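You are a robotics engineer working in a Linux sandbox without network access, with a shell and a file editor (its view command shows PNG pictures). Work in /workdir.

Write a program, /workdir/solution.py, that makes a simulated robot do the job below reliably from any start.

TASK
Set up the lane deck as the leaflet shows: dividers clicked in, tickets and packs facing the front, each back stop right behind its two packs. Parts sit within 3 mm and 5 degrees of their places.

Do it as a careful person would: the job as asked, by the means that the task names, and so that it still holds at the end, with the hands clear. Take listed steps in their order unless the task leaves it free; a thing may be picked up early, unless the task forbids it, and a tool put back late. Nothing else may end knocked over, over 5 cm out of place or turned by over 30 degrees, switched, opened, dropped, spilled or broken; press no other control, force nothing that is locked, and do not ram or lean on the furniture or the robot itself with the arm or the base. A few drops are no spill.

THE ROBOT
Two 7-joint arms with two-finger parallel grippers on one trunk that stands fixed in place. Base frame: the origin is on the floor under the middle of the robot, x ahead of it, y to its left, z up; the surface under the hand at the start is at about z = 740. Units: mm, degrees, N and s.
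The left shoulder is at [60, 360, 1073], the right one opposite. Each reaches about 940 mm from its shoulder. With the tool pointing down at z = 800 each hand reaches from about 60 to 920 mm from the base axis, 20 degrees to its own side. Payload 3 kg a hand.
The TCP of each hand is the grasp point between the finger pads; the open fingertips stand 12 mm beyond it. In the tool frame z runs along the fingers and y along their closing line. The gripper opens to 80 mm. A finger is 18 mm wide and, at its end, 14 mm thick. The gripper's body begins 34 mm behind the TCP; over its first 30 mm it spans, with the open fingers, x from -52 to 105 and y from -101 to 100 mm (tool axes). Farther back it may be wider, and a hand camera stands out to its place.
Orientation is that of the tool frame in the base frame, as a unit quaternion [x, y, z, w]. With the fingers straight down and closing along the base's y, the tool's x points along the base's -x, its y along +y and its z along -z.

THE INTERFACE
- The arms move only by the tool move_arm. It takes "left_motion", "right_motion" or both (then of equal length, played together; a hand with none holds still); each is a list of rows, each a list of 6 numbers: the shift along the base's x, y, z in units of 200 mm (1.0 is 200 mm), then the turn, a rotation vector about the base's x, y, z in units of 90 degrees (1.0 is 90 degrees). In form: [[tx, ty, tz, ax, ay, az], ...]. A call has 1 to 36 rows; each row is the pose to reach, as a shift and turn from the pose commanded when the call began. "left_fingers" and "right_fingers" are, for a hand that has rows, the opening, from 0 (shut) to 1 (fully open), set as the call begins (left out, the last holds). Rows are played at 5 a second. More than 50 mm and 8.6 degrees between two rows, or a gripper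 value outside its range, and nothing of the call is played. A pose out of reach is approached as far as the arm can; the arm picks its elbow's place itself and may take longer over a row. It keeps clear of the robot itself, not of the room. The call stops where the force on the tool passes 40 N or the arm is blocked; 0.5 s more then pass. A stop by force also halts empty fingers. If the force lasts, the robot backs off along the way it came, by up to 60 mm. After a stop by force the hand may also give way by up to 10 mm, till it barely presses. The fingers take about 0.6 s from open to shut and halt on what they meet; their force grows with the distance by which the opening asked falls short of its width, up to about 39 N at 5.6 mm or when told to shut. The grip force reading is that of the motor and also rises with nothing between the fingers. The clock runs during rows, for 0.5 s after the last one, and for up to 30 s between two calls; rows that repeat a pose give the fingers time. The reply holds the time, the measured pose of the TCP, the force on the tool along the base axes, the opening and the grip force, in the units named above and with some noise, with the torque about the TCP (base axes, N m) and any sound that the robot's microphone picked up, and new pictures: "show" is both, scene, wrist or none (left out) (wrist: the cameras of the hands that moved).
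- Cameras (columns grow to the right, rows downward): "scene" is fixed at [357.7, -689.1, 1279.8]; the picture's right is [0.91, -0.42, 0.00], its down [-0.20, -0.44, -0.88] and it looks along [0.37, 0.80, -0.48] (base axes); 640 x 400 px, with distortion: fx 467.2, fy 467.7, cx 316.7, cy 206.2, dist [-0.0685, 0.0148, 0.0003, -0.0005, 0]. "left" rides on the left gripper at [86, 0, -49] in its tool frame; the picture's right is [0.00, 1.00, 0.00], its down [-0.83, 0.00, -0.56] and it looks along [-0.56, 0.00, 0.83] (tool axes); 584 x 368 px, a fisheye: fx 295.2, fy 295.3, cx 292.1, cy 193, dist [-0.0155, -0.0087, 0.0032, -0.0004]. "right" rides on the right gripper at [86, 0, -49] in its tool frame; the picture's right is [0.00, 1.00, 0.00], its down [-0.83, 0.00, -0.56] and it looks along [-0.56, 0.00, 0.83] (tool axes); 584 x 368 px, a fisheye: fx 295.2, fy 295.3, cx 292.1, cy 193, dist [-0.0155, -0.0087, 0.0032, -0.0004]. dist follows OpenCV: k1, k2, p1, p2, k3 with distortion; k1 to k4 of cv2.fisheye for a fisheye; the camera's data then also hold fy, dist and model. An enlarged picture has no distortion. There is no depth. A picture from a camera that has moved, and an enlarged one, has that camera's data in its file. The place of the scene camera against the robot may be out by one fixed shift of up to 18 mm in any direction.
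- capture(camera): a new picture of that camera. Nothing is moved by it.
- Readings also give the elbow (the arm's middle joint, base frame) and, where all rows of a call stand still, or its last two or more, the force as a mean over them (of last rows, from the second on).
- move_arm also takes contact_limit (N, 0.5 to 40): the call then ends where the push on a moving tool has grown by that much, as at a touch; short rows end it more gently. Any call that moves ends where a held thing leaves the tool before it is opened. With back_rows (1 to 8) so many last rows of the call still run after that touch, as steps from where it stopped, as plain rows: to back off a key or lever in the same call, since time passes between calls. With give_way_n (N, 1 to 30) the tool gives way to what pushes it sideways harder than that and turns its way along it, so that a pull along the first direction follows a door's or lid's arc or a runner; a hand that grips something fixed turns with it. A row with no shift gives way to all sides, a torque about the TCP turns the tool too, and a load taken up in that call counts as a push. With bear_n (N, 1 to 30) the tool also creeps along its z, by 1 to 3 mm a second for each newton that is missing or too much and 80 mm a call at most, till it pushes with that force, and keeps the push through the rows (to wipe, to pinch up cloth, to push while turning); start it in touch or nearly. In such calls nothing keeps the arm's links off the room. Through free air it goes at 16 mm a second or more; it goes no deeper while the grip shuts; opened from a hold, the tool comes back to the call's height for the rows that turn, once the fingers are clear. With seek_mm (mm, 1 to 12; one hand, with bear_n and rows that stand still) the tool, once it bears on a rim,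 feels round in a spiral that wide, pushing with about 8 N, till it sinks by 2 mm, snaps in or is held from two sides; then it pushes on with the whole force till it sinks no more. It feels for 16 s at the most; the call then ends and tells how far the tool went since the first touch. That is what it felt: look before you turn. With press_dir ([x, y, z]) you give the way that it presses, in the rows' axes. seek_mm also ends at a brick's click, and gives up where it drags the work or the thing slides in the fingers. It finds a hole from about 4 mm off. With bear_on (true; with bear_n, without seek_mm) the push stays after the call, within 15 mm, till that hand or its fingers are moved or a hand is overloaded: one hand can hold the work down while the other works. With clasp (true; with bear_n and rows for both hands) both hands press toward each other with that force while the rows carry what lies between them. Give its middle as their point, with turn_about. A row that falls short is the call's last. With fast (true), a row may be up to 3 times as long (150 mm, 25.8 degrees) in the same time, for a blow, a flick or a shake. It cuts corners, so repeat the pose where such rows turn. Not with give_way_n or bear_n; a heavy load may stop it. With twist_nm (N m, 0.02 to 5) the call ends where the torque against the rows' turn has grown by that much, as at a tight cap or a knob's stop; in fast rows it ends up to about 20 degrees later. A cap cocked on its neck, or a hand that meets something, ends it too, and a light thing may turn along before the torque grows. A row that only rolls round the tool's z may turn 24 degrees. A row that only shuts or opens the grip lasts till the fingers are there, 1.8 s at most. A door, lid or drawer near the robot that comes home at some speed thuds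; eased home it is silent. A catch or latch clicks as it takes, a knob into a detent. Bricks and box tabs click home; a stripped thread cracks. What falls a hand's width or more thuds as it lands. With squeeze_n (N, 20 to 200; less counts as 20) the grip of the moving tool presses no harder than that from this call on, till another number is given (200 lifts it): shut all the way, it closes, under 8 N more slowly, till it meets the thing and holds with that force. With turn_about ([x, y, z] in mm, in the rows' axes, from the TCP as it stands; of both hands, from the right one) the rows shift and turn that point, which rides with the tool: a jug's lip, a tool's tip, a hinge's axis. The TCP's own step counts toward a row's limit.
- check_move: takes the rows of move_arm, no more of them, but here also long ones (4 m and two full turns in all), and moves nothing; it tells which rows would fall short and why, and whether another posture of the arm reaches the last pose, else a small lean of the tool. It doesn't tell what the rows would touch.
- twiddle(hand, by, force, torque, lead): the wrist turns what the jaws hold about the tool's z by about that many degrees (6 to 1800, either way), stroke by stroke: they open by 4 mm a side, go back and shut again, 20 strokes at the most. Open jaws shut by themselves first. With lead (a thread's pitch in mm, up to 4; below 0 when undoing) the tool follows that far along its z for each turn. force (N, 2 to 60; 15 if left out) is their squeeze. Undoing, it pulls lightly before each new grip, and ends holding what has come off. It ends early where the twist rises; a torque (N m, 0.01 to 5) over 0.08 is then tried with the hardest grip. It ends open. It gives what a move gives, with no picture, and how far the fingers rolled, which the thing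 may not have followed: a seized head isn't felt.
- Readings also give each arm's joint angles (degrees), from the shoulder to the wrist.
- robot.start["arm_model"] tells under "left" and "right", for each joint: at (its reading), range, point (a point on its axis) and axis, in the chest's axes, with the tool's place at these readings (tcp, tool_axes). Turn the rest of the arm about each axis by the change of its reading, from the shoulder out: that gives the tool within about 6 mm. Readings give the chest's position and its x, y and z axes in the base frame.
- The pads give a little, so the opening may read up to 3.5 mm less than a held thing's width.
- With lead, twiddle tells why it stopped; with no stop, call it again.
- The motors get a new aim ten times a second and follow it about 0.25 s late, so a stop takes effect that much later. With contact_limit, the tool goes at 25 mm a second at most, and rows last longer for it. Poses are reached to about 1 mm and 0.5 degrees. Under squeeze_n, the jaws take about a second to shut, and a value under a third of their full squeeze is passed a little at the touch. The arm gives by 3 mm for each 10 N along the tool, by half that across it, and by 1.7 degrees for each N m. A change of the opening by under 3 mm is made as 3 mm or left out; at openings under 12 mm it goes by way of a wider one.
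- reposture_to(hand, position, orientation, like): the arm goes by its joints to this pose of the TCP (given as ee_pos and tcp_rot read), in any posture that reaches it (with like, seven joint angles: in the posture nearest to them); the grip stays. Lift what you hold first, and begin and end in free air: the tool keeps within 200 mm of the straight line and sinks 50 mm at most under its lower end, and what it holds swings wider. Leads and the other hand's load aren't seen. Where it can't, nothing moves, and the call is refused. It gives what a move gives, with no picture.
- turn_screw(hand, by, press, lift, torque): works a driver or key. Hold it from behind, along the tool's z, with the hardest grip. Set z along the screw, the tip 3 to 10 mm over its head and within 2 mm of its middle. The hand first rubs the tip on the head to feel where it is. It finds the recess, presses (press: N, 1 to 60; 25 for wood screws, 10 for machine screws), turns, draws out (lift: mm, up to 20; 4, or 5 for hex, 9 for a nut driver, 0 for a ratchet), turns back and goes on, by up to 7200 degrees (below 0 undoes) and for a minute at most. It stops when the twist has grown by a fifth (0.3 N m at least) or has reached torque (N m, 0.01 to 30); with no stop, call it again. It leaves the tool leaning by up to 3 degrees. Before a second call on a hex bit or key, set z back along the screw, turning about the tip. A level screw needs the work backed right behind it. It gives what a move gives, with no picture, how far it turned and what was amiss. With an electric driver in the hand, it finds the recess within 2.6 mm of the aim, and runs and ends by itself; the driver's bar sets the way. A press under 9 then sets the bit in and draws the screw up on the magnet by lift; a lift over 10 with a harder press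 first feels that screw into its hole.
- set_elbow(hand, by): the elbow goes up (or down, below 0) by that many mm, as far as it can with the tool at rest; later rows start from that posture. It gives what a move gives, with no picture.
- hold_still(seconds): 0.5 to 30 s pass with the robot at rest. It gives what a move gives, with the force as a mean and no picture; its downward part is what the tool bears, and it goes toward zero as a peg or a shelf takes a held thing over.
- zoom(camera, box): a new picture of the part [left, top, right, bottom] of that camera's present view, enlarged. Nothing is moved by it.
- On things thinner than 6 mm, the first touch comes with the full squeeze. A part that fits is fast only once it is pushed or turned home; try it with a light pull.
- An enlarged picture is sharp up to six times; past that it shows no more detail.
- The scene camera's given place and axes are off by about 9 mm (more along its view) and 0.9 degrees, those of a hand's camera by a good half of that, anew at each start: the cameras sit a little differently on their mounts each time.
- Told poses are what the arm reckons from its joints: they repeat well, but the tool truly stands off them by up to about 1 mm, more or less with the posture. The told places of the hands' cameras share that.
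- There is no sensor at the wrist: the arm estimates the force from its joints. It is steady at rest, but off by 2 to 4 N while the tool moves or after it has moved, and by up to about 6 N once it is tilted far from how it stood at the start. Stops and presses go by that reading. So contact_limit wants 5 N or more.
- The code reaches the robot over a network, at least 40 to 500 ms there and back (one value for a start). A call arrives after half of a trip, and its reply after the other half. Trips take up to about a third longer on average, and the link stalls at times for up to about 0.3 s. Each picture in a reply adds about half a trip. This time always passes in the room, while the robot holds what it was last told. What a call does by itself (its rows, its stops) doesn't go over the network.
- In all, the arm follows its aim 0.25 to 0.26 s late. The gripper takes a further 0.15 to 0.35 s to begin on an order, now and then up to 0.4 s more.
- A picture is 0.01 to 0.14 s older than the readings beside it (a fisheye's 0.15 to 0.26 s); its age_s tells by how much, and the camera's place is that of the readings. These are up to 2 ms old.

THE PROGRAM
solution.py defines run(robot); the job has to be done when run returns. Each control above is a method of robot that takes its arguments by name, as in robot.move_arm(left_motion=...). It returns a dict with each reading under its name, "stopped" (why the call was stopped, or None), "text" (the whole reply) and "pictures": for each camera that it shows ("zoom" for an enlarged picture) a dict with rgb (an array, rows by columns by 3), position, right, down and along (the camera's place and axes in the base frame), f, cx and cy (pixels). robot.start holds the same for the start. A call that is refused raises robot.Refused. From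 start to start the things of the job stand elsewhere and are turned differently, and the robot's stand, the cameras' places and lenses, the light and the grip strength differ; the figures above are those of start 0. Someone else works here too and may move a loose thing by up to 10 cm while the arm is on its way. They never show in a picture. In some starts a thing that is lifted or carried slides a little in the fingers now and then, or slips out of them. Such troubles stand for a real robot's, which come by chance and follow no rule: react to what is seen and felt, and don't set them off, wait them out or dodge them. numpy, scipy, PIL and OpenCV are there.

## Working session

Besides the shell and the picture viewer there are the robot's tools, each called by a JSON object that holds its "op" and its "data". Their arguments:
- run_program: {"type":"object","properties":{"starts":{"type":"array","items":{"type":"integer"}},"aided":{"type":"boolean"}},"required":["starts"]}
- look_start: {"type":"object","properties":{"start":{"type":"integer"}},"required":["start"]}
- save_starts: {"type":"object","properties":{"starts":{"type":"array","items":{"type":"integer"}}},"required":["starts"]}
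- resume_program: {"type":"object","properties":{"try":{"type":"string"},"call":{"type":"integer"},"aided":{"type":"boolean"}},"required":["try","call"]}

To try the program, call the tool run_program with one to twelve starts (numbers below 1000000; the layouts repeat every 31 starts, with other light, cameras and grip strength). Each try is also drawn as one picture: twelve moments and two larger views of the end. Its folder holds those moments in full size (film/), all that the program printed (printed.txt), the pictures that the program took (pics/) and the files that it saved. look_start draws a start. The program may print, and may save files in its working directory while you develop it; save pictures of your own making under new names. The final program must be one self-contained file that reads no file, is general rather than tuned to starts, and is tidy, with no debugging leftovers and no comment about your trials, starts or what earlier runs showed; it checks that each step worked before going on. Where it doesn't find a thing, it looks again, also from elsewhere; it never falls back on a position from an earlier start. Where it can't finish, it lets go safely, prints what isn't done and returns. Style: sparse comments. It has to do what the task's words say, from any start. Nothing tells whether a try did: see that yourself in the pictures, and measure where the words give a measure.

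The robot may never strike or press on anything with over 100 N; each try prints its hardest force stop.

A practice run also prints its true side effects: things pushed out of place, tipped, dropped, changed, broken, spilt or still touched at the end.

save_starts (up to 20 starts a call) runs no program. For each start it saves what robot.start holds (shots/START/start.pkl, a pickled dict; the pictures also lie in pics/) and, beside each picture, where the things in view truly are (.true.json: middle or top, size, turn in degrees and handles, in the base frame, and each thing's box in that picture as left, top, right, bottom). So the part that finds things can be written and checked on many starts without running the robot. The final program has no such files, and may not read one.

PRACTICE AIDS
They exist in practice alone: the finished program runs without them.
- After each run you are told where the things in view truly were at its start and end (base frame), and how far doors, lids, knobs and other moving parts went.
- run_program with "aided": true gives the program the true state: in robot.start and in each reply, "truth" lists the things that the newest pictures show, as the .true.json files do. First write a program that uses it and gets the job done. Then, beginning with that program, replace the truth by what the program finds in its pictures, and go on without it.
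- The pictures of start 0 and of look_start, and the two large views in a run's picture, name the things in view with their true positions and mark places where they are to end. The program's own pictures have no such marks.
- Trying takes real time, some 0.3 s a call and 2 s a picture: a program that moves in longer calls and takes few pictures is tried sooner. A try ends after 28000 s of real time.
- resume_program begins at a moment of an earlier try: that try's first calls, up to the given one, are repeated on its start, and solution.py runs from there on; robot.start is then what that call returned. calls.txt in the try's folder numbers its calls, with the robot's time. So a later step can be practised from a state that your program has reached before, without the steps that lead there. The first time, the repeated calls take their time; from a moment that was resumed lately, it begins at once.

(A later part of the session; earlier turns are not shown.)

```bash
cd /workdir && sed -n 340,660p src/f_job.py; cat dev_rec.py exp_drop.py ed.py
```

```text
        cost, grip = min(((bench.pick_cost(hand, thing, thing.pose @ grip.pose, grip)[0]
                           + hand.strain(shift(*way) @ thing.pose @ grip.pose), grip)
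                          for grip in GRIPS[thing.kind] if grip.cost < 3.0), key=lambda entry: entry[0])
        if cost == np.inf:
            raise Trouble("the rack is out of reach", thing.middle)
        self.grasp(hand, thing, grip, view)
        start = hand.pose
        hand.creep(shift(*way) @ start, limit=10.0)
        way = (hand.pose - start)[:3, 3] * [1, 1, 0]
        for part in bench.racked() + [bench.rack]:
            part.pose = shift(*way) @ part.pose
        self.drawn = self.drawn + way
        self.let_go(hand)

    def let_go(self, hand):
        """Opens and backs off; a plate in a slot is kept upright between the fingers as they leave it."""
        thing, start = hand.load, hand.pose
        self.bench.things.append(thing)
        if thing.kind in (FENCE, STOP) and thing.upright and hand.width < 10.0:
            hand.held = None
            hand.play([start] * 5, opening=hand.width + 3.2, squeeze_n=200)
            hand.move(start @ shift(z=-25), step=5.0)
        else:
            hand.open(hand.grip.release)
            hand.move(start @ shift(z=-25), step=12.0)
        hand.move(start @ shift(z=-BACK_OFF), step=12.0)
        return thing

    def hand_over(self, giver, taking):
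        """Gives the hand that holds the thing afterwards: the giver's, if the grip turns out not to allow this."""
        taker, giving = giver.other, giver.grip
        solids = self.bench.solids() + KEEP_OUT + [TABLE]
        self.shunned[taker, taking] += 1
        for rise in range(0, 170, 20):
            pose = shift(z=rise) @ meeting(giver, giving, taking)[1]
            if min(self.bench.room(pose @ giving.pose, 80, solids, giver.held),
                   self.bench.room(pose @ taking.pose, 80, solids)) > 25.0:
                break
        self.travel(giver, pose @ giving.pose)
        self.travel(taker, pose @ taking.pose @ shift(z=-100), taking.openings[1])
        self.inspect(giver, [giver.look(), taker.look()], turned=True)
        if apart(giver.grip.pose, giving.pose)[1] > 90.0 or room_between(giver.grip, taking) < 1.0:
            return giver
        T = giver.load.pose @ taking.pose
        taker.move(T @ shift(z=-65), step=15.0)
        if taker.creep(T) > 3.0 or not self.take(taker, giver.held, taking):
            taker.move(T @ shift(z=-100), step=15.0)
            raise Trouble(f"the {taker.side} hand missed the {giver.held}")
        giver.open(giving.release + 6)
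        giver.move(giver.pose @ shift(z=-100), step=15.0)
        return taker

    def put_down(self, hand, place=None):
        """Sets what a hand holds on a free part of the table, upright if the grip allows."""
        bench, grip, load = self.bench, hand.grip, hand.load
        turns = [turn(x=sign * roll) for roll in (0, 180, *load.kind.rests) for sign in (1, -1)] + [turn(y=90), turn(y=-90)]
        rest = turns[0] if stands(load.kind, grip) else min(turns, key=lambda T: (T @ grip.pose)[2, 2])
        spots = [load.moved(shift(x, y) @ turn(z=yaw) @ rest).lowered(TABLE_Z)
                 for x, y, yaw in product(range(440, 700, 40), range(-360, 361, 40), range(0, 360, 45))]
        best, tries = (np.inf, None), 0
        for spot_ in sorted(spots, key=lambda s: np.linalg.norm(s.middle - load.middle) + 200 * hand.strain(s.pose @ grip.pose)):
            T = spot_.pose @ grip.pose
            if hand.strain(T) < 2.0 and clearance(spot_.bulk, bench.solids(), 50.0) > 45.0 \
                    and bench.room(T, grip.release + 10, bench.solids()) > 10.0:
                cost, tries = self.plan(spot_, place)[0] if place else 0.0, tries + 1
                best = min(best, (min(cost, 99.0), spot_), key=lambda entry: entry[0])
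                if cost < 5.0 or tries > 15:
                    break
        if not best[1]:
            raise Trouble(f"there is no room to put the {load} down")
        T = best[1].pose @ grip.pose
        self.travel(hand, shift(z=45) @ T)
        hand.creep(shift(z=-4) @ T, limit=6.0)
        thing = self.let_go(hand)
        thing.pose = best[1].pose

    def gauge(self, hand, turned=False):
        """Measures the deck and the held thing together, with both hands' cameras."""
        load = hand.load
        below = load.moved(at_height(load.pose, self.bench.deck[2, 3]))
        views = [hand.look(), hand.other.look(np.vstack([load.corners(12), below.corners(35)]))]
        self.bench.track_deck(views, [load.solid])
        self.inspect(hand, views, turned)

    def insert(self, hand, place):
        """Brings the held thing to its place; gives False if its grip turns out not to allow that."""
        bench = self.bench

        def aim(height):
            way = min(self.landing(place).ways(), key=lambda way: bench.put_cost(hand, way, hand.grip))
            return at_height(way.pose, bench.deck[2, 3] + height) @ hand.grip.pose

        def height():
            return hand.load.pose[2, 3] - bench.deck[2, 3]

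        seat, hand.snapped = place.pose[2, 3], False
        for looks_left in (3, 2, 1, 0):
            self.travel(hand, aim(HIGH))
            settled = hand.held.sure or not looks_left
            if settled:
                self.face(hand.other, hand.held.moved(aim(LOW + 15) @ hand.held.pose),
                          [aim(z) for z in (seat, LOW, HIGH)])
            else:
                self.face(hand.other, hand.load, [hand.pose], sides=(-1,))
            self.gauge(hand, turned=True)
            if self.place_cost(hand, hand.grip, place) == np.inf:
                return False
            if settled and apart(hand.pose, aim(HIGH))[1] < 90.0:
                break
        self.travel(hand, aim(HIGH))
        if place.kind is PACK:
            hand.creep(aim(HIGH - 10), aim(seat - 2.0), limit=6.0)
            if height() < seat + 4.0:
                return True
        elif hand.creep(aim(HIGH - 10), aim(LOW)) < 3.0:
            for spiral in (3, 3, 5):
                for _ in range(3):
                    self.gauge(hand)
                    distance, angle = apart(hand.pose, aim(LOW))
                    hand.move(aim(LOW), step=5.0)
                    if distance < 1.5 and angle < 1.0:
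                        break
                hand.creep(aim(LOW - 3), aim(seat - 1.0))
                if height() > seat + 3.0:
                    hand.play([hand.pose] * 2, bear_n=8, seek_mm=spiral, press_dir=[0, 0, -1])
                if height() < seat + 5.5:
                    return True
                hand.move(shift(z=LOW - height()) @ hand.pose, step=5.0)
        hand.move(shift(z=HIGH - height()) @ hand.pose, step=10.0)
        raise Trouble(f"the {place} does not go into its place", bench.target(place).middle)

    def click(self, hand):
        """Pushes straight down, harder and harder, until a catch is heard to take; then eases off."""
        sunk = 0.0
        while not hand.snapped and np.linalg.norm(hand.force) < 36.0 and sunk < 28.0:
            step = 3.0 if hand.force[2] < 12.0 else 2.0 if hand.force[2] < 24.0 else 1.2
            if hand.play([shift(z=-step) @ hand.pose] * 2):
                return
            sunk += step
        if sunk > 3.0:
            hand.play([shift(z=sunk - 3.0) @ hand.pose] * 2)

    def deliver(self, hand, place):
        for _ in range(6):
            cost, taking = self.onward(hand, hand.grip, place)
            if taking:
                hand = self.hand_over(hand, taking)
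            elif cost >= 10.0 or self.bench.blocked(self.landing(place)):
                break
            elif self.insert(hand, place):
                if place.kind is DIVIDER:
                    self.click(hand)
                thing = self.let_go(hand)
                thing.clicked = place.kind is DIVIDER and hand.snapped
                return self.check(hand, thing, place)
        self.put_down(hand, place)

    def check(self, hand, thing, place):
        """Looks at a thing that was just handled, and notes if it sits in its place."""
        bench = self.bench
        views = [hand.look(), hand.other.look(thing.corners(35))]
        bench.track_deck(views)
        if not bench.confirm(thing, views, (2.0, 2.0, 1.5, 2.0, 2.0, 2.0), (4, 2.5, 1.5), (0,),
                             fit if thing.sure else fit_any_way):
            bench.things.remove(thing)
            raise Trouble(f"the {thing} does not show in its place", thing.middle)
        self.tries[place] += 1
        thing.checked = True
        self.accept(thing, place)

    def review(self, thing, place):
        """Takes a close look at a thing that was found about in its place."""
        hand = self.nearer(thing.middle)
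        T = hand.viewpoint(thing.middle, 250, -40 * hand.sign, 35)
        self.travel(hand, T, 80, VIEW_SLACK)
        self.face(hand.other, thing, [T], sides=(-1, 1) if thing.sure else (-1,))
        self.check(hand, thing, place)

    def accept(self, thing, place):
        """Notes a thing as seated if it is; a pack that has been corrected twice is given the whole tolerance."""
        bench = self.bench
        (x, y, z), angle = bench.offset(thing, place)
        if thing.kind is PACK:
            if abs(z) < 3.5 and thing.pose[2, 2] > np.cos(np.radians(4.0)):
                thing.pose = at_height(thing.stood().pose, bench.deck[2, 3])
                miss = np.hypot(x, min(abs(y), LANE_PLAY))
                close = miss < 2.9 if self.tries[place] > 2 else miss < 2.6 and x < 1.6
                thing.place = place if close and abs(y) < 5.0 and angle < 4.0 else None
        elif max(abs(x), abs(y), abs(z)) < 2.5 + thing.clicked and angle < 4.0:
            if thing.clicked or thing.kind is not DIVIDER:
                thing.place, thing.pose = place, bench.target(place).pose

    def poke(self, thing, place, poses, opening):
        """Brings the better placed hand, empty, above the first of its choice of tool poses."""
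        bench = self.bench
        solids = bench.solids(thing) + KEEP_OUT
        options = [(hand.strain(T, shift(z=BACK_OFF) @ T) + apart(hand.pose, T)[0] / 200, hand, T)
                   for hand, T in product(self.hands, poses) if bench.room(T, opening, solids) > 0.5]
        cost, hand, T = min(options, key=lambda entry: entry[0], default=(np.inf, None, None))
        if cost == np.inf:
            raise Trouble(f"no hand can get at the {thing}", thing.middle)
        self.travel(hand, shift(z=BACK_OFF) @ T, opening)
        self.face(hand.other, thing, [T, hand.pose])
        return hand, T

    def press(self, thing, place):
        """Clicks in a divider that stands in its groove."""
        top = self.bench.target(place).pose @ shift(z=DIVIDER.height + TIP)
        hand, T = self.poke(thing, place, [top @ tool((0, 0, 0), yaw) for yaw in (90, -90)], 0)
        hand.snapped = False
        hand.creep(shift(z=20) @ T, shift(z=-2) @ T)
        if hand.pose[2, 3] - T[2, 3] < 6.0:
            self.click(hand)
        # One that takes the hardest push twice without a sound had clicked already.
        thing.clicked = hand.snapped or self.tries[place] > 1 and hand.pose[2, 3] - T[2, 3] < 3.0
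        hand.move(shift(z=BACK_OFF) @ T, step=15.0)
        self.check(hand, thing, place)

    def push(self, thing, place):
        """Pushes a pack forward to its place with the sides of the fingers."""
        bench = self.bench
        end = place.pose[:3, 3] + [PACK.bulk.corners[:, 1].max() + 9.0, 0.0, 26.0]
        touch = end + bench.offset(thing, place)[0] * [1.0, 0.7, 0.0]
        hand, T = self.poke(thing, place, [bench.deck @ tool(touch + 7.0 * X, 0.0)], 22)
        if hand.creep(shift(z=35) @ T, T) < 3.0:
            hand.creep(bench.deck @ tool(touch, 0.0), bench.deck @ tool(end, 0.0), limit=9.0)
            thing.pose = bench.deck @ shift(*(carry(inv(bench.deck), hand.pose[:3, 3]) - end) * X) @ place.pose
        back = shift(*5.0 * bench.deck[:3, 0]) @ hand.pose
        hand.move(back, at_height(back, T[2, 3] + BACK_OFF), step=12.0)
        self.check(hand, thing, place)

    # ---- the whole

    def advance(self, places):
        """Does one more thing towards filling the open places of a step."""
        bench = self.bench
        for hand in self.hands:
            if hand.held:
                fitting = [place for place in places if (place.kind, place.colour) == (hand.held.kind, hand.held.colour)]
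                self.shunned[hand] += 1
                return self.deliver(hand, fitting[0]) if fitting and self.shunned[hand] % 3 else self.put_down(hand)
        for place in places:
            for thing in bench.stock(place):
                (x, y, z), angle = bench.offset(thing, place)
                if thing.place or abs(y) > 5.0 or abs(z) > 4.0:
                    continue
                if place.kind is DIVIDER and abs(x) < 3.0 and angle < 4.0:
                    return self.press(thing, place)
                if not thing.checked and -3.0 < x < (50.0 if place.kind is PACK else 3.0) and angle < 15.0:
                    return self.review(thing, place)
                if place.kind is PACK and 0.0 < x < 50.0 and angle < 15.0:
                    return self.push(thing, place)
        if any(thing.kind is places[0].kind for thing in bench.racked()):
            way = self.rack_way()
            if way is not None:
                return self.slide_rack(way)
        thing, place = self.choose(places)
        return self.deliver(self.pick(thing, place), place)

    def choose(self, places):
        """The easiest thing to place next.

        Strays on the deck go first, then lying things; stops are taken from the far end of the rack.
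        """
        options = []
        for number, place in enumerate(places[:1] if places[0].kind in (DIVIDER, STOP) else places):
            for thing in self.bench.stock(place):
                if not thing.place:
                    urge = 200.0 * self.bench.rides(thing) + 25.0 * (not thing.upright) \
                        + 0.1 * thing.middle[0] * (thing.kind is STOP)
                    options.append((min(self.plan(thing, place)[0], 99.0) + 0.5 * number - urge, thing, place))
        if not options:
            raise Trouble(f"the {places[0]} is not to be found", self.bench.deck[:3, 3])
        return min(options, key=lambda entry: entry[0])[1:]

    def open_places(self):
        for step in STEPS:
            places = [place for place in step if not self.bench.seated(place)]
            if places:
                return places
        return []

    def work(self):
        doubt, setbacks, done = None, 0, 0
        while setbacks < 14:
            setbacks += 1
            try:
                if not self.bench.things:
                    self.begin(setbacks - 1)
                if doubt is not None:
                    point, doubt = doubt, None
                    self.search(point)
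                if not self.open_places():
                    return
                self.advance(self.open_places())
            except (Trouble, self.robot.Refused) as trouble:
                print(trouble)
                doubt = getattr(trouble, "near", None) if doubt is None else doubt
            count = sum(map(self.bench.seated, PLACES))
            if count > done:
                done, setbacks, self.shunned = count, 0, Counter()

    def finish(self):
        for hand in self.hands:
            try:
                if hand.held:
                    self.put_down(hand)
                self.travel(hand, hand.home, 80)
            except (Trouble, self.robot.Refused) as trouble:
                print(trouble)


def run(robot):
    job = Job(robot)
    try:
        job.work()
    except (Trouble, robot.Refused) as trouble:
        print(trouble)
    job.finish()
    left = [str(place) for place in PLACES if not job.bench.seated(place)]
    print("Not in place: " + ", ".join(left) if left else "The lane deck is set up.")


import pickle as _pk, time as _tm, traceback as _tb
np.set_printoptions(suppress=True, linewidth=190, precision=1)
REC=[]; STACK=[]; J=[None]; CALLS=[0]; STATES={}
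_TR=open('trace.txt','w')
def _p(*a): print('  '*len(STACK)+' '.join(str(x) for x in a),file=_TR,flush=True)
_print=print
def print(*a,**k):
    if not k: _print('!!',*a,file=_TR,flush=True)
    _print(*a,**k)
def _ser(t): return (t.kind.name,t.colour,t.pose.copy(),PLACES.index(t.place) if t.place else None,t.clicked,t.odds) if t else None
def _state():
    b=J[0].bench
    return dict(deck=None if b.deck is None else b.deck.copy(),rack=_ser(b.rack),leaflet=_ser(b.leaflet),things=[_ser(t) for t in b.things],held=[_ser(h.held) for h in J[0].hands],skew=[h.skew.copy() for h in J[0].hands],drawn=J[0].drawn)
_look=Hand.look
def _rlook(self,points=None):
    v=_look(self,points); v.n=len(REC)
    pic=dict(v.picture); pic['rgb']=cv2.imencode('.png',pic['rgb'])[1]
    REC.append(dict(tag='/'.join(STACK),side=self.side,pic=pic,poses=[(h.pose.copy(),h.gap) for h in (self,self.other)],state=_state(),truth=TRUTH[0]))
    return v
Hand.look=_rlook
def _fmt(x):
    if isinstance(x,Hand): return x.side
    if isinstance(x,Thing): return f'<{x} {x.middle} h{heading(x.pose[:,0]):.0f} u{x.pose[2,2]:.2f}>'
    if isinstance(x,Grip): return f'grip(w{x.width} at{x.pose[:3,3]} in{x.pose[:3,2]})'
    if isinstance(x,np.ndarray): return str(x if x.ndim==1 else x[:3,3])
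    if isinstance(x,(list,tuple)) and x and isinstance(x[0],View): return 'views'+str([getattr(v,'n',-1) for v in x])
    if isinstance(x,View): return ''
    return str(x)[:40] if not isinstance(x,list) else ''
def _wrap(cls,name,show=True,after=None,before=None):
    f=getattr(cls,name)
    def g(self,*a,**k):
        if show: _p(name,*map(_fmt,a),f't={max(h.reply["time_s"] for h in J[0].hands):.0f}')
        memo=before(self,*a,**k) if before else None
        STACK.append(name)
        try:
            r=f(self,*a,**k)
            if after: after(self,r,memo,*a,**k)
            return r
        finally: STACK.pop()
    setattr(cls,name,g)
TRUTH=[None]
def _terr(t,h=None):
    c=[x for x in TRUTH[0] or [] if t.kind.name.split()[-1] in x['name']]
    if not c: return ''
    x=min(c,key=lambda x:np.linalg.norm(x['centre']-t.middle))
    return f"ERR {t.middle-x['centre']} y{(heading(t.pose[:,0])-90*(t.kind is DIVIDER)-x['yaw']+90)%180-90:.1f} tilt{x['tilt']}"
def _d(A,B): T=inv(A)@B; return np.r_[T[:3,3],rotvec(T)]
_fit=fit; LAST=[0]
def fit(*a,**k):
    r=_fit(*a,**k); LAST[0]=r[1]; return r
_bf=best_fit; BF=[0]
def best_fit(*a,**k):
    r=_bf(*a,**k); BF[0]=r[1]; return r
_reg=register
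def register(views,*a,**k):
    r=_reg(views,*a,**k); LAST.append(round(r[1],2)); return r
for n in 'begin pick slide_rack hand_over put_down insert press push search grasp'.split(): _wrap(Job,n)
def _stock(s,r,m,*a,**k):
    for t in s.things:
        if not t.place: _p(_fmt(t))
    _p('rack',_fmt(s.rack),'missing',[str(x) for x in SORTS if s.missing(x)],'seated',sum(bool(t.place) for t in s.things))
_wrap(Bench,'take_stock',after=_stock)
_wrap(Job,'survey'); _wrap(Job,'examine',False); _wrap(Job,'gauge',False)
_wrap(Job,'click',False,lambda s,r,m,h:_p('click',h.snapped))
_wrap(Job,'check',False,lambda s,r,m,h,t,p:_p('CHECK',t,*np.round(np.r_[s.bench.offset(t,p)],1),'seated' if t.place else 'NOT SEATED'))
_wrap(Job,'inspect',False,lambda s,r,m,h,v,*a,**k:_p('inspect',_fmt(v),_d(m,h.held.pose),round(BF[0],2),_terr(h.load,h)),lambda s,h,*a,**k:h.held.pose.copy())
_wrap(Bench,'confirm',False,lambda s,r,m,t,v,*a,**k:(not r or 'take_stock' not in STACK) and _p('confirm',t,_fmt(v),r,_d(m,t.pose),round(BF[0],2),_terr(t)),lambda s,t,*a,**k:t.pose.copy())
_wrap(Bench,'track_deck',False,lambda s,r,m,v,*a,**k:_p('deck',_d(m,s.deck)[[0,1,5]],LAST[-1],[round(float(np.linalg.norm(x.nudge[:3])),1) for x in v]),lambda s,*a,**k:s.deck.copy())
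_play=Hand.play
def _rplay(self,poses,opening=None,**o):
    try: return _play(self,poses,opening,**o)
    finally:
        r=self.reply
        if r['stopped'] or r.get('heard') or ('press' in STACK and 'click' in STACK) or (apart(self.pose,poses[-1])[0]>2.5 and 'click' not in STACK and 'let_go' not in STACK):
            _p('~',self.side,(r['stopped'] or '')[:70],r.get('heard',''),'short',round(apart(self.pose,poses[-1])[0],1),'F',r[self.side+'_contact_force'],'gap',self.gap,*[v[:110] for k,v in r.items() if 'out of reach' in k])
Hand.play=_rplay
_wrap(Hand,'unwind'); _wrap(Hand,'lift_elbow',False,lambda s,r,m:abs(m[2])>15 and (abs(m[2])>45 or abs(s.joints[2])>20) and _p('elbow',s.side,m[:3],s.joints[:3]),lambda s:s.joints)
_init=Job.__init__
class _Rob:
    def __init__(s,r): s._r=r
    def __getattr__(s,n):
        f=getattr(s._r,n)
        if n in('capture','zoom','move_arm'):
            def g(**k):
                r=f(**k)
                if r.get('truth') and n!='move_arm': TRUTH[0]=r['truth']
                return r
            return g
        return f
def _rinit(self,robot): _init(self,_Rob(robot)); J[0]=self
Job.__init__=_rinit
_run=run
def run(robot):
    t0=_tm.time()
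    try: (globals().get('dev') or _run)(robot)
    except Exception: print(_tb.format_exc())
    _pk.dump(REC,open('rec.pkl','wb'))
    print('real',round(_tm.time()-t0),'sim',max(h.reply['time_s'] for h in J[0].hands),'looks',len(REC))
import random as _rnd, zlib as _zl
_DROP=dict(rng=None,left=None,done=Counter())
DROP_P={'divider':0.25,'price fence':0.4,'pack':0.3,'back stop':0.5}
_pick0=Job.pick
def _dpick(self,thing,place):
    if _DROP['rng'] is None: _DROP['rng']=_rnd.Random(_zl.crc32(self.robot.start['pictures']['left']['rgb'].tobytes())+DROP_SEED)
    rng=_DROP['rng']; _DROP['left']=None
    hand=_pick0(self,thing,place)
    if not _DROP['done'][place] and rng.random()<DROP_P[place.kind.name]:
        _DROP['done'][place]+=1
        _DROP['left']=rng.uniform(0.0,1.15)*np.linalg.norm((self.landing(place).middle-hand.load.middle)[:2])
        _DROP['goal']=self.landing(place).middle
    return hand
Job.pick=_dpick
_play1=Hand.play
def _dplay(self,poses,opening=None,**o):
    if _DROP['left'] is not None and self.held and 'insert' in STACK:
        far=[np.linalg.norm((carry(T@self.held.pose,self.held.kind.shape.middle)-_DROP['goal'])[:2]) for T in poses]
        k=next((i for i,d in enumerate(far) if d<max(_DROP['left'],12)),None)
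        if k is not None:
            _DROP['left']=None
            if k>0: _play1(self,poses[:k],opening,**o)
            _p('DROP',_fmt(self.load))
            held,self.held=self.held,None
            _play1(self,poses[k:k+3],opening=self.width+14,squeeze_n=200)
            _play1(self,[self.pose]*4,opening=0); self.held=held
            return _play1(self,[self.pose])
    return _play1(self,poses,opening,**o)
Hand.play=_dplay
DROP_SEED=0
A,SH,V,S,H,G,B,J=['/workdir/src/'+x+'.py' for x in 'a_core b1_shapes b2_view b3_search c_hand d_grips e_bench f_job'.split()]
def sub(f,a,b):
    s=open(f).read(); assert s.count(a)==1,(f,a,s.count(a)); open(f,'w').write(s.replace(a,b))
def between(f,a,b,new):
    s=open(f).read(); assert s.count(a)==1,(f,a); i=s.index(a); j=s.index(b,i) if b else len(s); open(f,'w').write(s[:i]+new+s[j:])
```

```bash
cd /workdir && ls -ld --time-style=full-iso runs/028* runs/029* && for r in runs/028* runs/029*; do tail -1 $r/printed.txt; done; cat t32.py | head -60; cat dry.py | head -80
```

```text
drwxr-xr-x 4 agent agent 4096 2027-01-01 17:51:42.013325102 +0000 runs/028_start116
drwxr-xr-x 4 agent agent 4096 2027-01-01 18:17:02.541372115 +0000 runs/028_start64
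drwxr-xr-x 4 agent agent 4096 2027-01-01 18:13:53.769366278 +0000 runs/028_start65
drwxr-xr-x 4 agent agent 4096 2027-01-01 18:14:25.213367250 +0000 runs/028_start70
drwxr-xr-x 4 agent agent 4096 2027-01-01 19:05:18.673461660 +0000 runs/029_start42
drwxr-xr-x 4 agent agent 4096 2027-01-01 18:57:48.997447756 +0000 runs/029_start44
drwxr-xr-x 4 agent agent 4096 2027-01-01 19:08:29.641467564 +0000 runs/029_start48
drwxr-xr-x 4 agent agent 4096 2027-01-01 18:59:45.429451356 +0000 runs/029_start50
drwxr-xr-x 4 agent agent 4096 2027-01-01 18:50:50.937434830 +0000 runs/029_start52
drwxr-xr-x 4 agent agent 4096 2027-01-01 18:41:21.677417229 +0000 runs/029_start58
real 64 sim 63.3 looks 10
real 1568 sim 1278.8 looks 166
real 1382 sim 1161.5 looks 150
real 1410 sim 1233.4 looks 151
real 2516 sim 2048.2 looks 243
real 2070 sim 1703.0 looks 225
real 2694 sim 2328.6 looks 255
real 2191 sim 1895.5 looks 211
real 1647 sim 1584.0 looks 233
real 1079 sim 979.0 looks 122
# replays recorded searches offline: name -> first search after each drop
from off import *
import re
def searches(name):
    r=Run(name); L=open((glob.glob(f'/workdir/runs/{name}*/trace.txt')+glob.glob(f'/workdir/runs/{name}*/printed.txt'))[0]).read().split('\n'); out=[]; fresh=False
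    for l in L:
        if 'slipped' in l: fresh=True; what=l
        m=re.match(r'\s*take_stock views\[(.*?)\] \[(.*?)\] \[(.*?)\]',l)
        if m and fresh:
            fresh=False; out.append((what,[int(x) for x in m[1].split(',')],np.array(m[2].split(),float),np.array(m[3].split(),float)))
    return r,out
def replay(r,ns,low,high):
    b=r.bench(ns[-1]); V=[r.view(n) for n in ns]
    if np.linalg.norm((low+high)/2-b.deck[:2,3])<150: b.track_deck(V,spans=(0,20,120))
    old={id(t):(t,t.place) for t in b.things}; t0=time.time()
    b.take_stock(V,low,high,True)
    T={}
    for n in ns:
        for t in r.R[n]['truth'] or []: T[(t['name'],tuple(t['centre']))]=t
    return b,V,[t for t in b.things if id(t) not in old or old[id(t)][1] is not t.place],list(T.values()),time.time()-t0
NAMES={'green':'aloe','orange':'peach','violet':'violet'}
def terr(t,T):
    c=[x for x in T if t.kind.name.split()[-1] in x['name'] and NAMES.get(t.colour,'') in x['name']]
    if not c: return 'no truth'
    x=min(c,key=lambda x:np.linalg.norm(x['centre']-t.middle)); tilt=np.degrees(np.arccos(t.pose[2,2]))
    return f"d{np.round(t.middle-x['centre'],1)} z{x['centre'][2]:.0f} tilt{tilt:.0f}/{x['tilt']}"
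if __name__=='__main__':
    for name in sys.argv[1:]:
        name,*only=name.split(':')
        r,S=searches(name)
        for k,(what,ns,low,high) in enumerate(S):
            if only and str(k) not in only: continue
            b,V,new,T,dt=replay(r,ns,low,high)
            print(name,k,ns[0],'|',' ; '.join(f"{t} {terr(t,T)} s{fit(t,best_views(t,V),(.01,)*6,(2,),b.screens(t))[1]:.2f}" for t in new),'MISSING' if any(map(b.missing,SORTS)) else '',[str(s) for s in SORTS if b.missing(s)] or '',f'{dt:.0f}s',flush=True)
# dry run of the motion logic with perfect sight
from t10 import *
import off,traceback
class Dry(FR):
    def __init__(s,st):
        s.start=st; s.state={k:v for k,v in st.items() if k!='pictures'}; s.state.update(stopped=None,time_s=0.); s.job=None; s.notes=[]; s.calls=0
    def move_arm(s,**k):
        s.calls+=1
        for h in s.job.hands:
            rows=k.get(h.side+'_motion')
            if not rows: continue
            assert 1<=len(rows)<=36
            if k.get(h.side+'_fingers') is not None:
                g=80*k[h.side+'_fingers']; s.state[h.side+'_finger_gap']=g if g>0 else s.width
            prev=h.pose; gap=round(s.state[h.side+'_finger_gap'])
            for r in rows:
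                T=turn(*np.array(r[3:])*90)@h.pose; T[:3,3]=h.pose[:3,3]+200*np.array(r[:3])
                d,a=apart(prev,T)
                if d>50 or a>8.6: raise s.Refused(f'row {d:.0f} {a:.1f}')
                prev=T; p=h.posture(T)
                if p.margin<-6: s.notes.append(('margin',round(p.spare),round(p.swivel),round(p.bend),round(p.roll),*STACK))
                if d>0.1:
                    c=clearance((gripper(gap),T),h.other.arm,20)
                    if c<3: s.notes.append(('hands',round(c),*STACK))
                    c=clearance((gripper(gap),T),s.job.bench.solids()+KEEP_OUT,5)
                    if c<-1 and not {'grasp','let_go','push','press','slide_rack'}&set(STACK): s.notes.append(('touch',round(c),*STACK))
                    if h.held:
                        c=clearance((h.held.kind.bulk,T@h.held.pose),[x for x in s.job.bench.solids() if x[0] not in(DECK,RACK.shape)]+KEEP_OUT,5)
                        if c<-2.5 and 'slide_rack' not in STACK: s.notes.append(('load',round(c),*STACK))
            s.state['time_s']+=0.7+0.2*len(rows)
            s.state[h.side+'_ee_pos']=T[:3,3]; s.state[h.side+'_tcp_rot']=Rotation.from_matrix(T[:3,:3]).as_quat()
            F=p.forearm[1]; s.state[h.side+'_elbow']=carry(F,[0,0,400])
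        return dict(s.state)
STACK=[]; LOG=[]
def wrap_(name):
    f=getattr(Job,name)
    def g(self,*a,**k):
        STACK.append(name)
        if name in('hand_over','put_down','slide_rack','retire','press','search') and (name!='retire' or apart(a[0].pose,a[0].home)[0]>20): LOG.append(name[0].upper() if name!='search' else '?')
        try: return f(self,*a,**k)
        finally: STACK.pop()
    setattr(Job,name,g)
for n in 'grasp let_go push press hand_over put_down slide_rack insert face travel retire search pick'.split(): wrap_(n)
Hand.look=lambda s,p=None:None
Bench.confirm=lambda s,*a:True
Bench.track_deck=lambda s,*a,**k:None
Job.inspect=lambda s,*a,**k:None
Job.click=lambda s,h:setattr(h,'snapped',True)
_take=Job.take
def take(s,h,t,g): s.robot.width=g.width; r=_take(s,h,t,g); s.robot.width=0; return r
Job.take=take
def begin(s,a):
    for h in s.hands:
        s.retire(h.other); s.tour(h,s.bench.deck[:3,3],DECK_VIEWS)
def survey(s,leaning=False):
    for h in s.hands:
        s.retire(h.other); s.tour(h,(690,s.bench.deck[1,3]+260*h.sign,760),ROUND_VIEWS)
Job.begin=begin; Job.survey=survey; Bench.take_stock=lambda s,*a,**k:None
_T=Trouble.__init__
def _ti(s,text,near=None):
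    _T(s,text,near)
    f=sys._getframe(1); L=f.f_locals
    if 'goal' in L:
        h=L['hand']; b=L['self'].bench; so=b.solids()+KEEP_OUT+[TABLE]
        d=lambda T:(T[:3,3].round(),T[:3,2].round(2),round(b.room(T,L['width'],so,h.held)),round(b.room(T,L['width'],h.other.arm,h.held)),round(clearance(h.posture(T).forearm,h.other.arm+[b.leaflet.solid])),round(h.posture(T).margin))
        print('  ',STACK,str(h.held),L['width'],'start',*d(h.pose),'goal',*d(L['goal']),'other',h.other.pose[:3,3].round())
Trouble.__init__=_ti
def make(n):
    job,m=setup(n); r=Dry(job.robot.start); r.job=job; job.robot=r; r.width=0
    for h in job.hands: h.robot=r
    return job
def go(n,job):
    r=job.robot; t0=time.time(); LOG.clear()
    try: job.work(); job.finish()
    except Exception: traceback.print_exc()
    print(n,'seated',sum(map(job.bench.seated,PLACES)),''.join(LOG),f"sim {r.state['time_s']:.0f} calls {r.calls} cpu {time.time()-t0:.0f}",list({x[:1]+x[-2:]:x for x in r.notes}.values())[:4],flush=True)
if __name__=='__main__':
    for n in map(int,sys.argv[1:]) if sys.argv[1:] else range(31): go(n,make(n))
```

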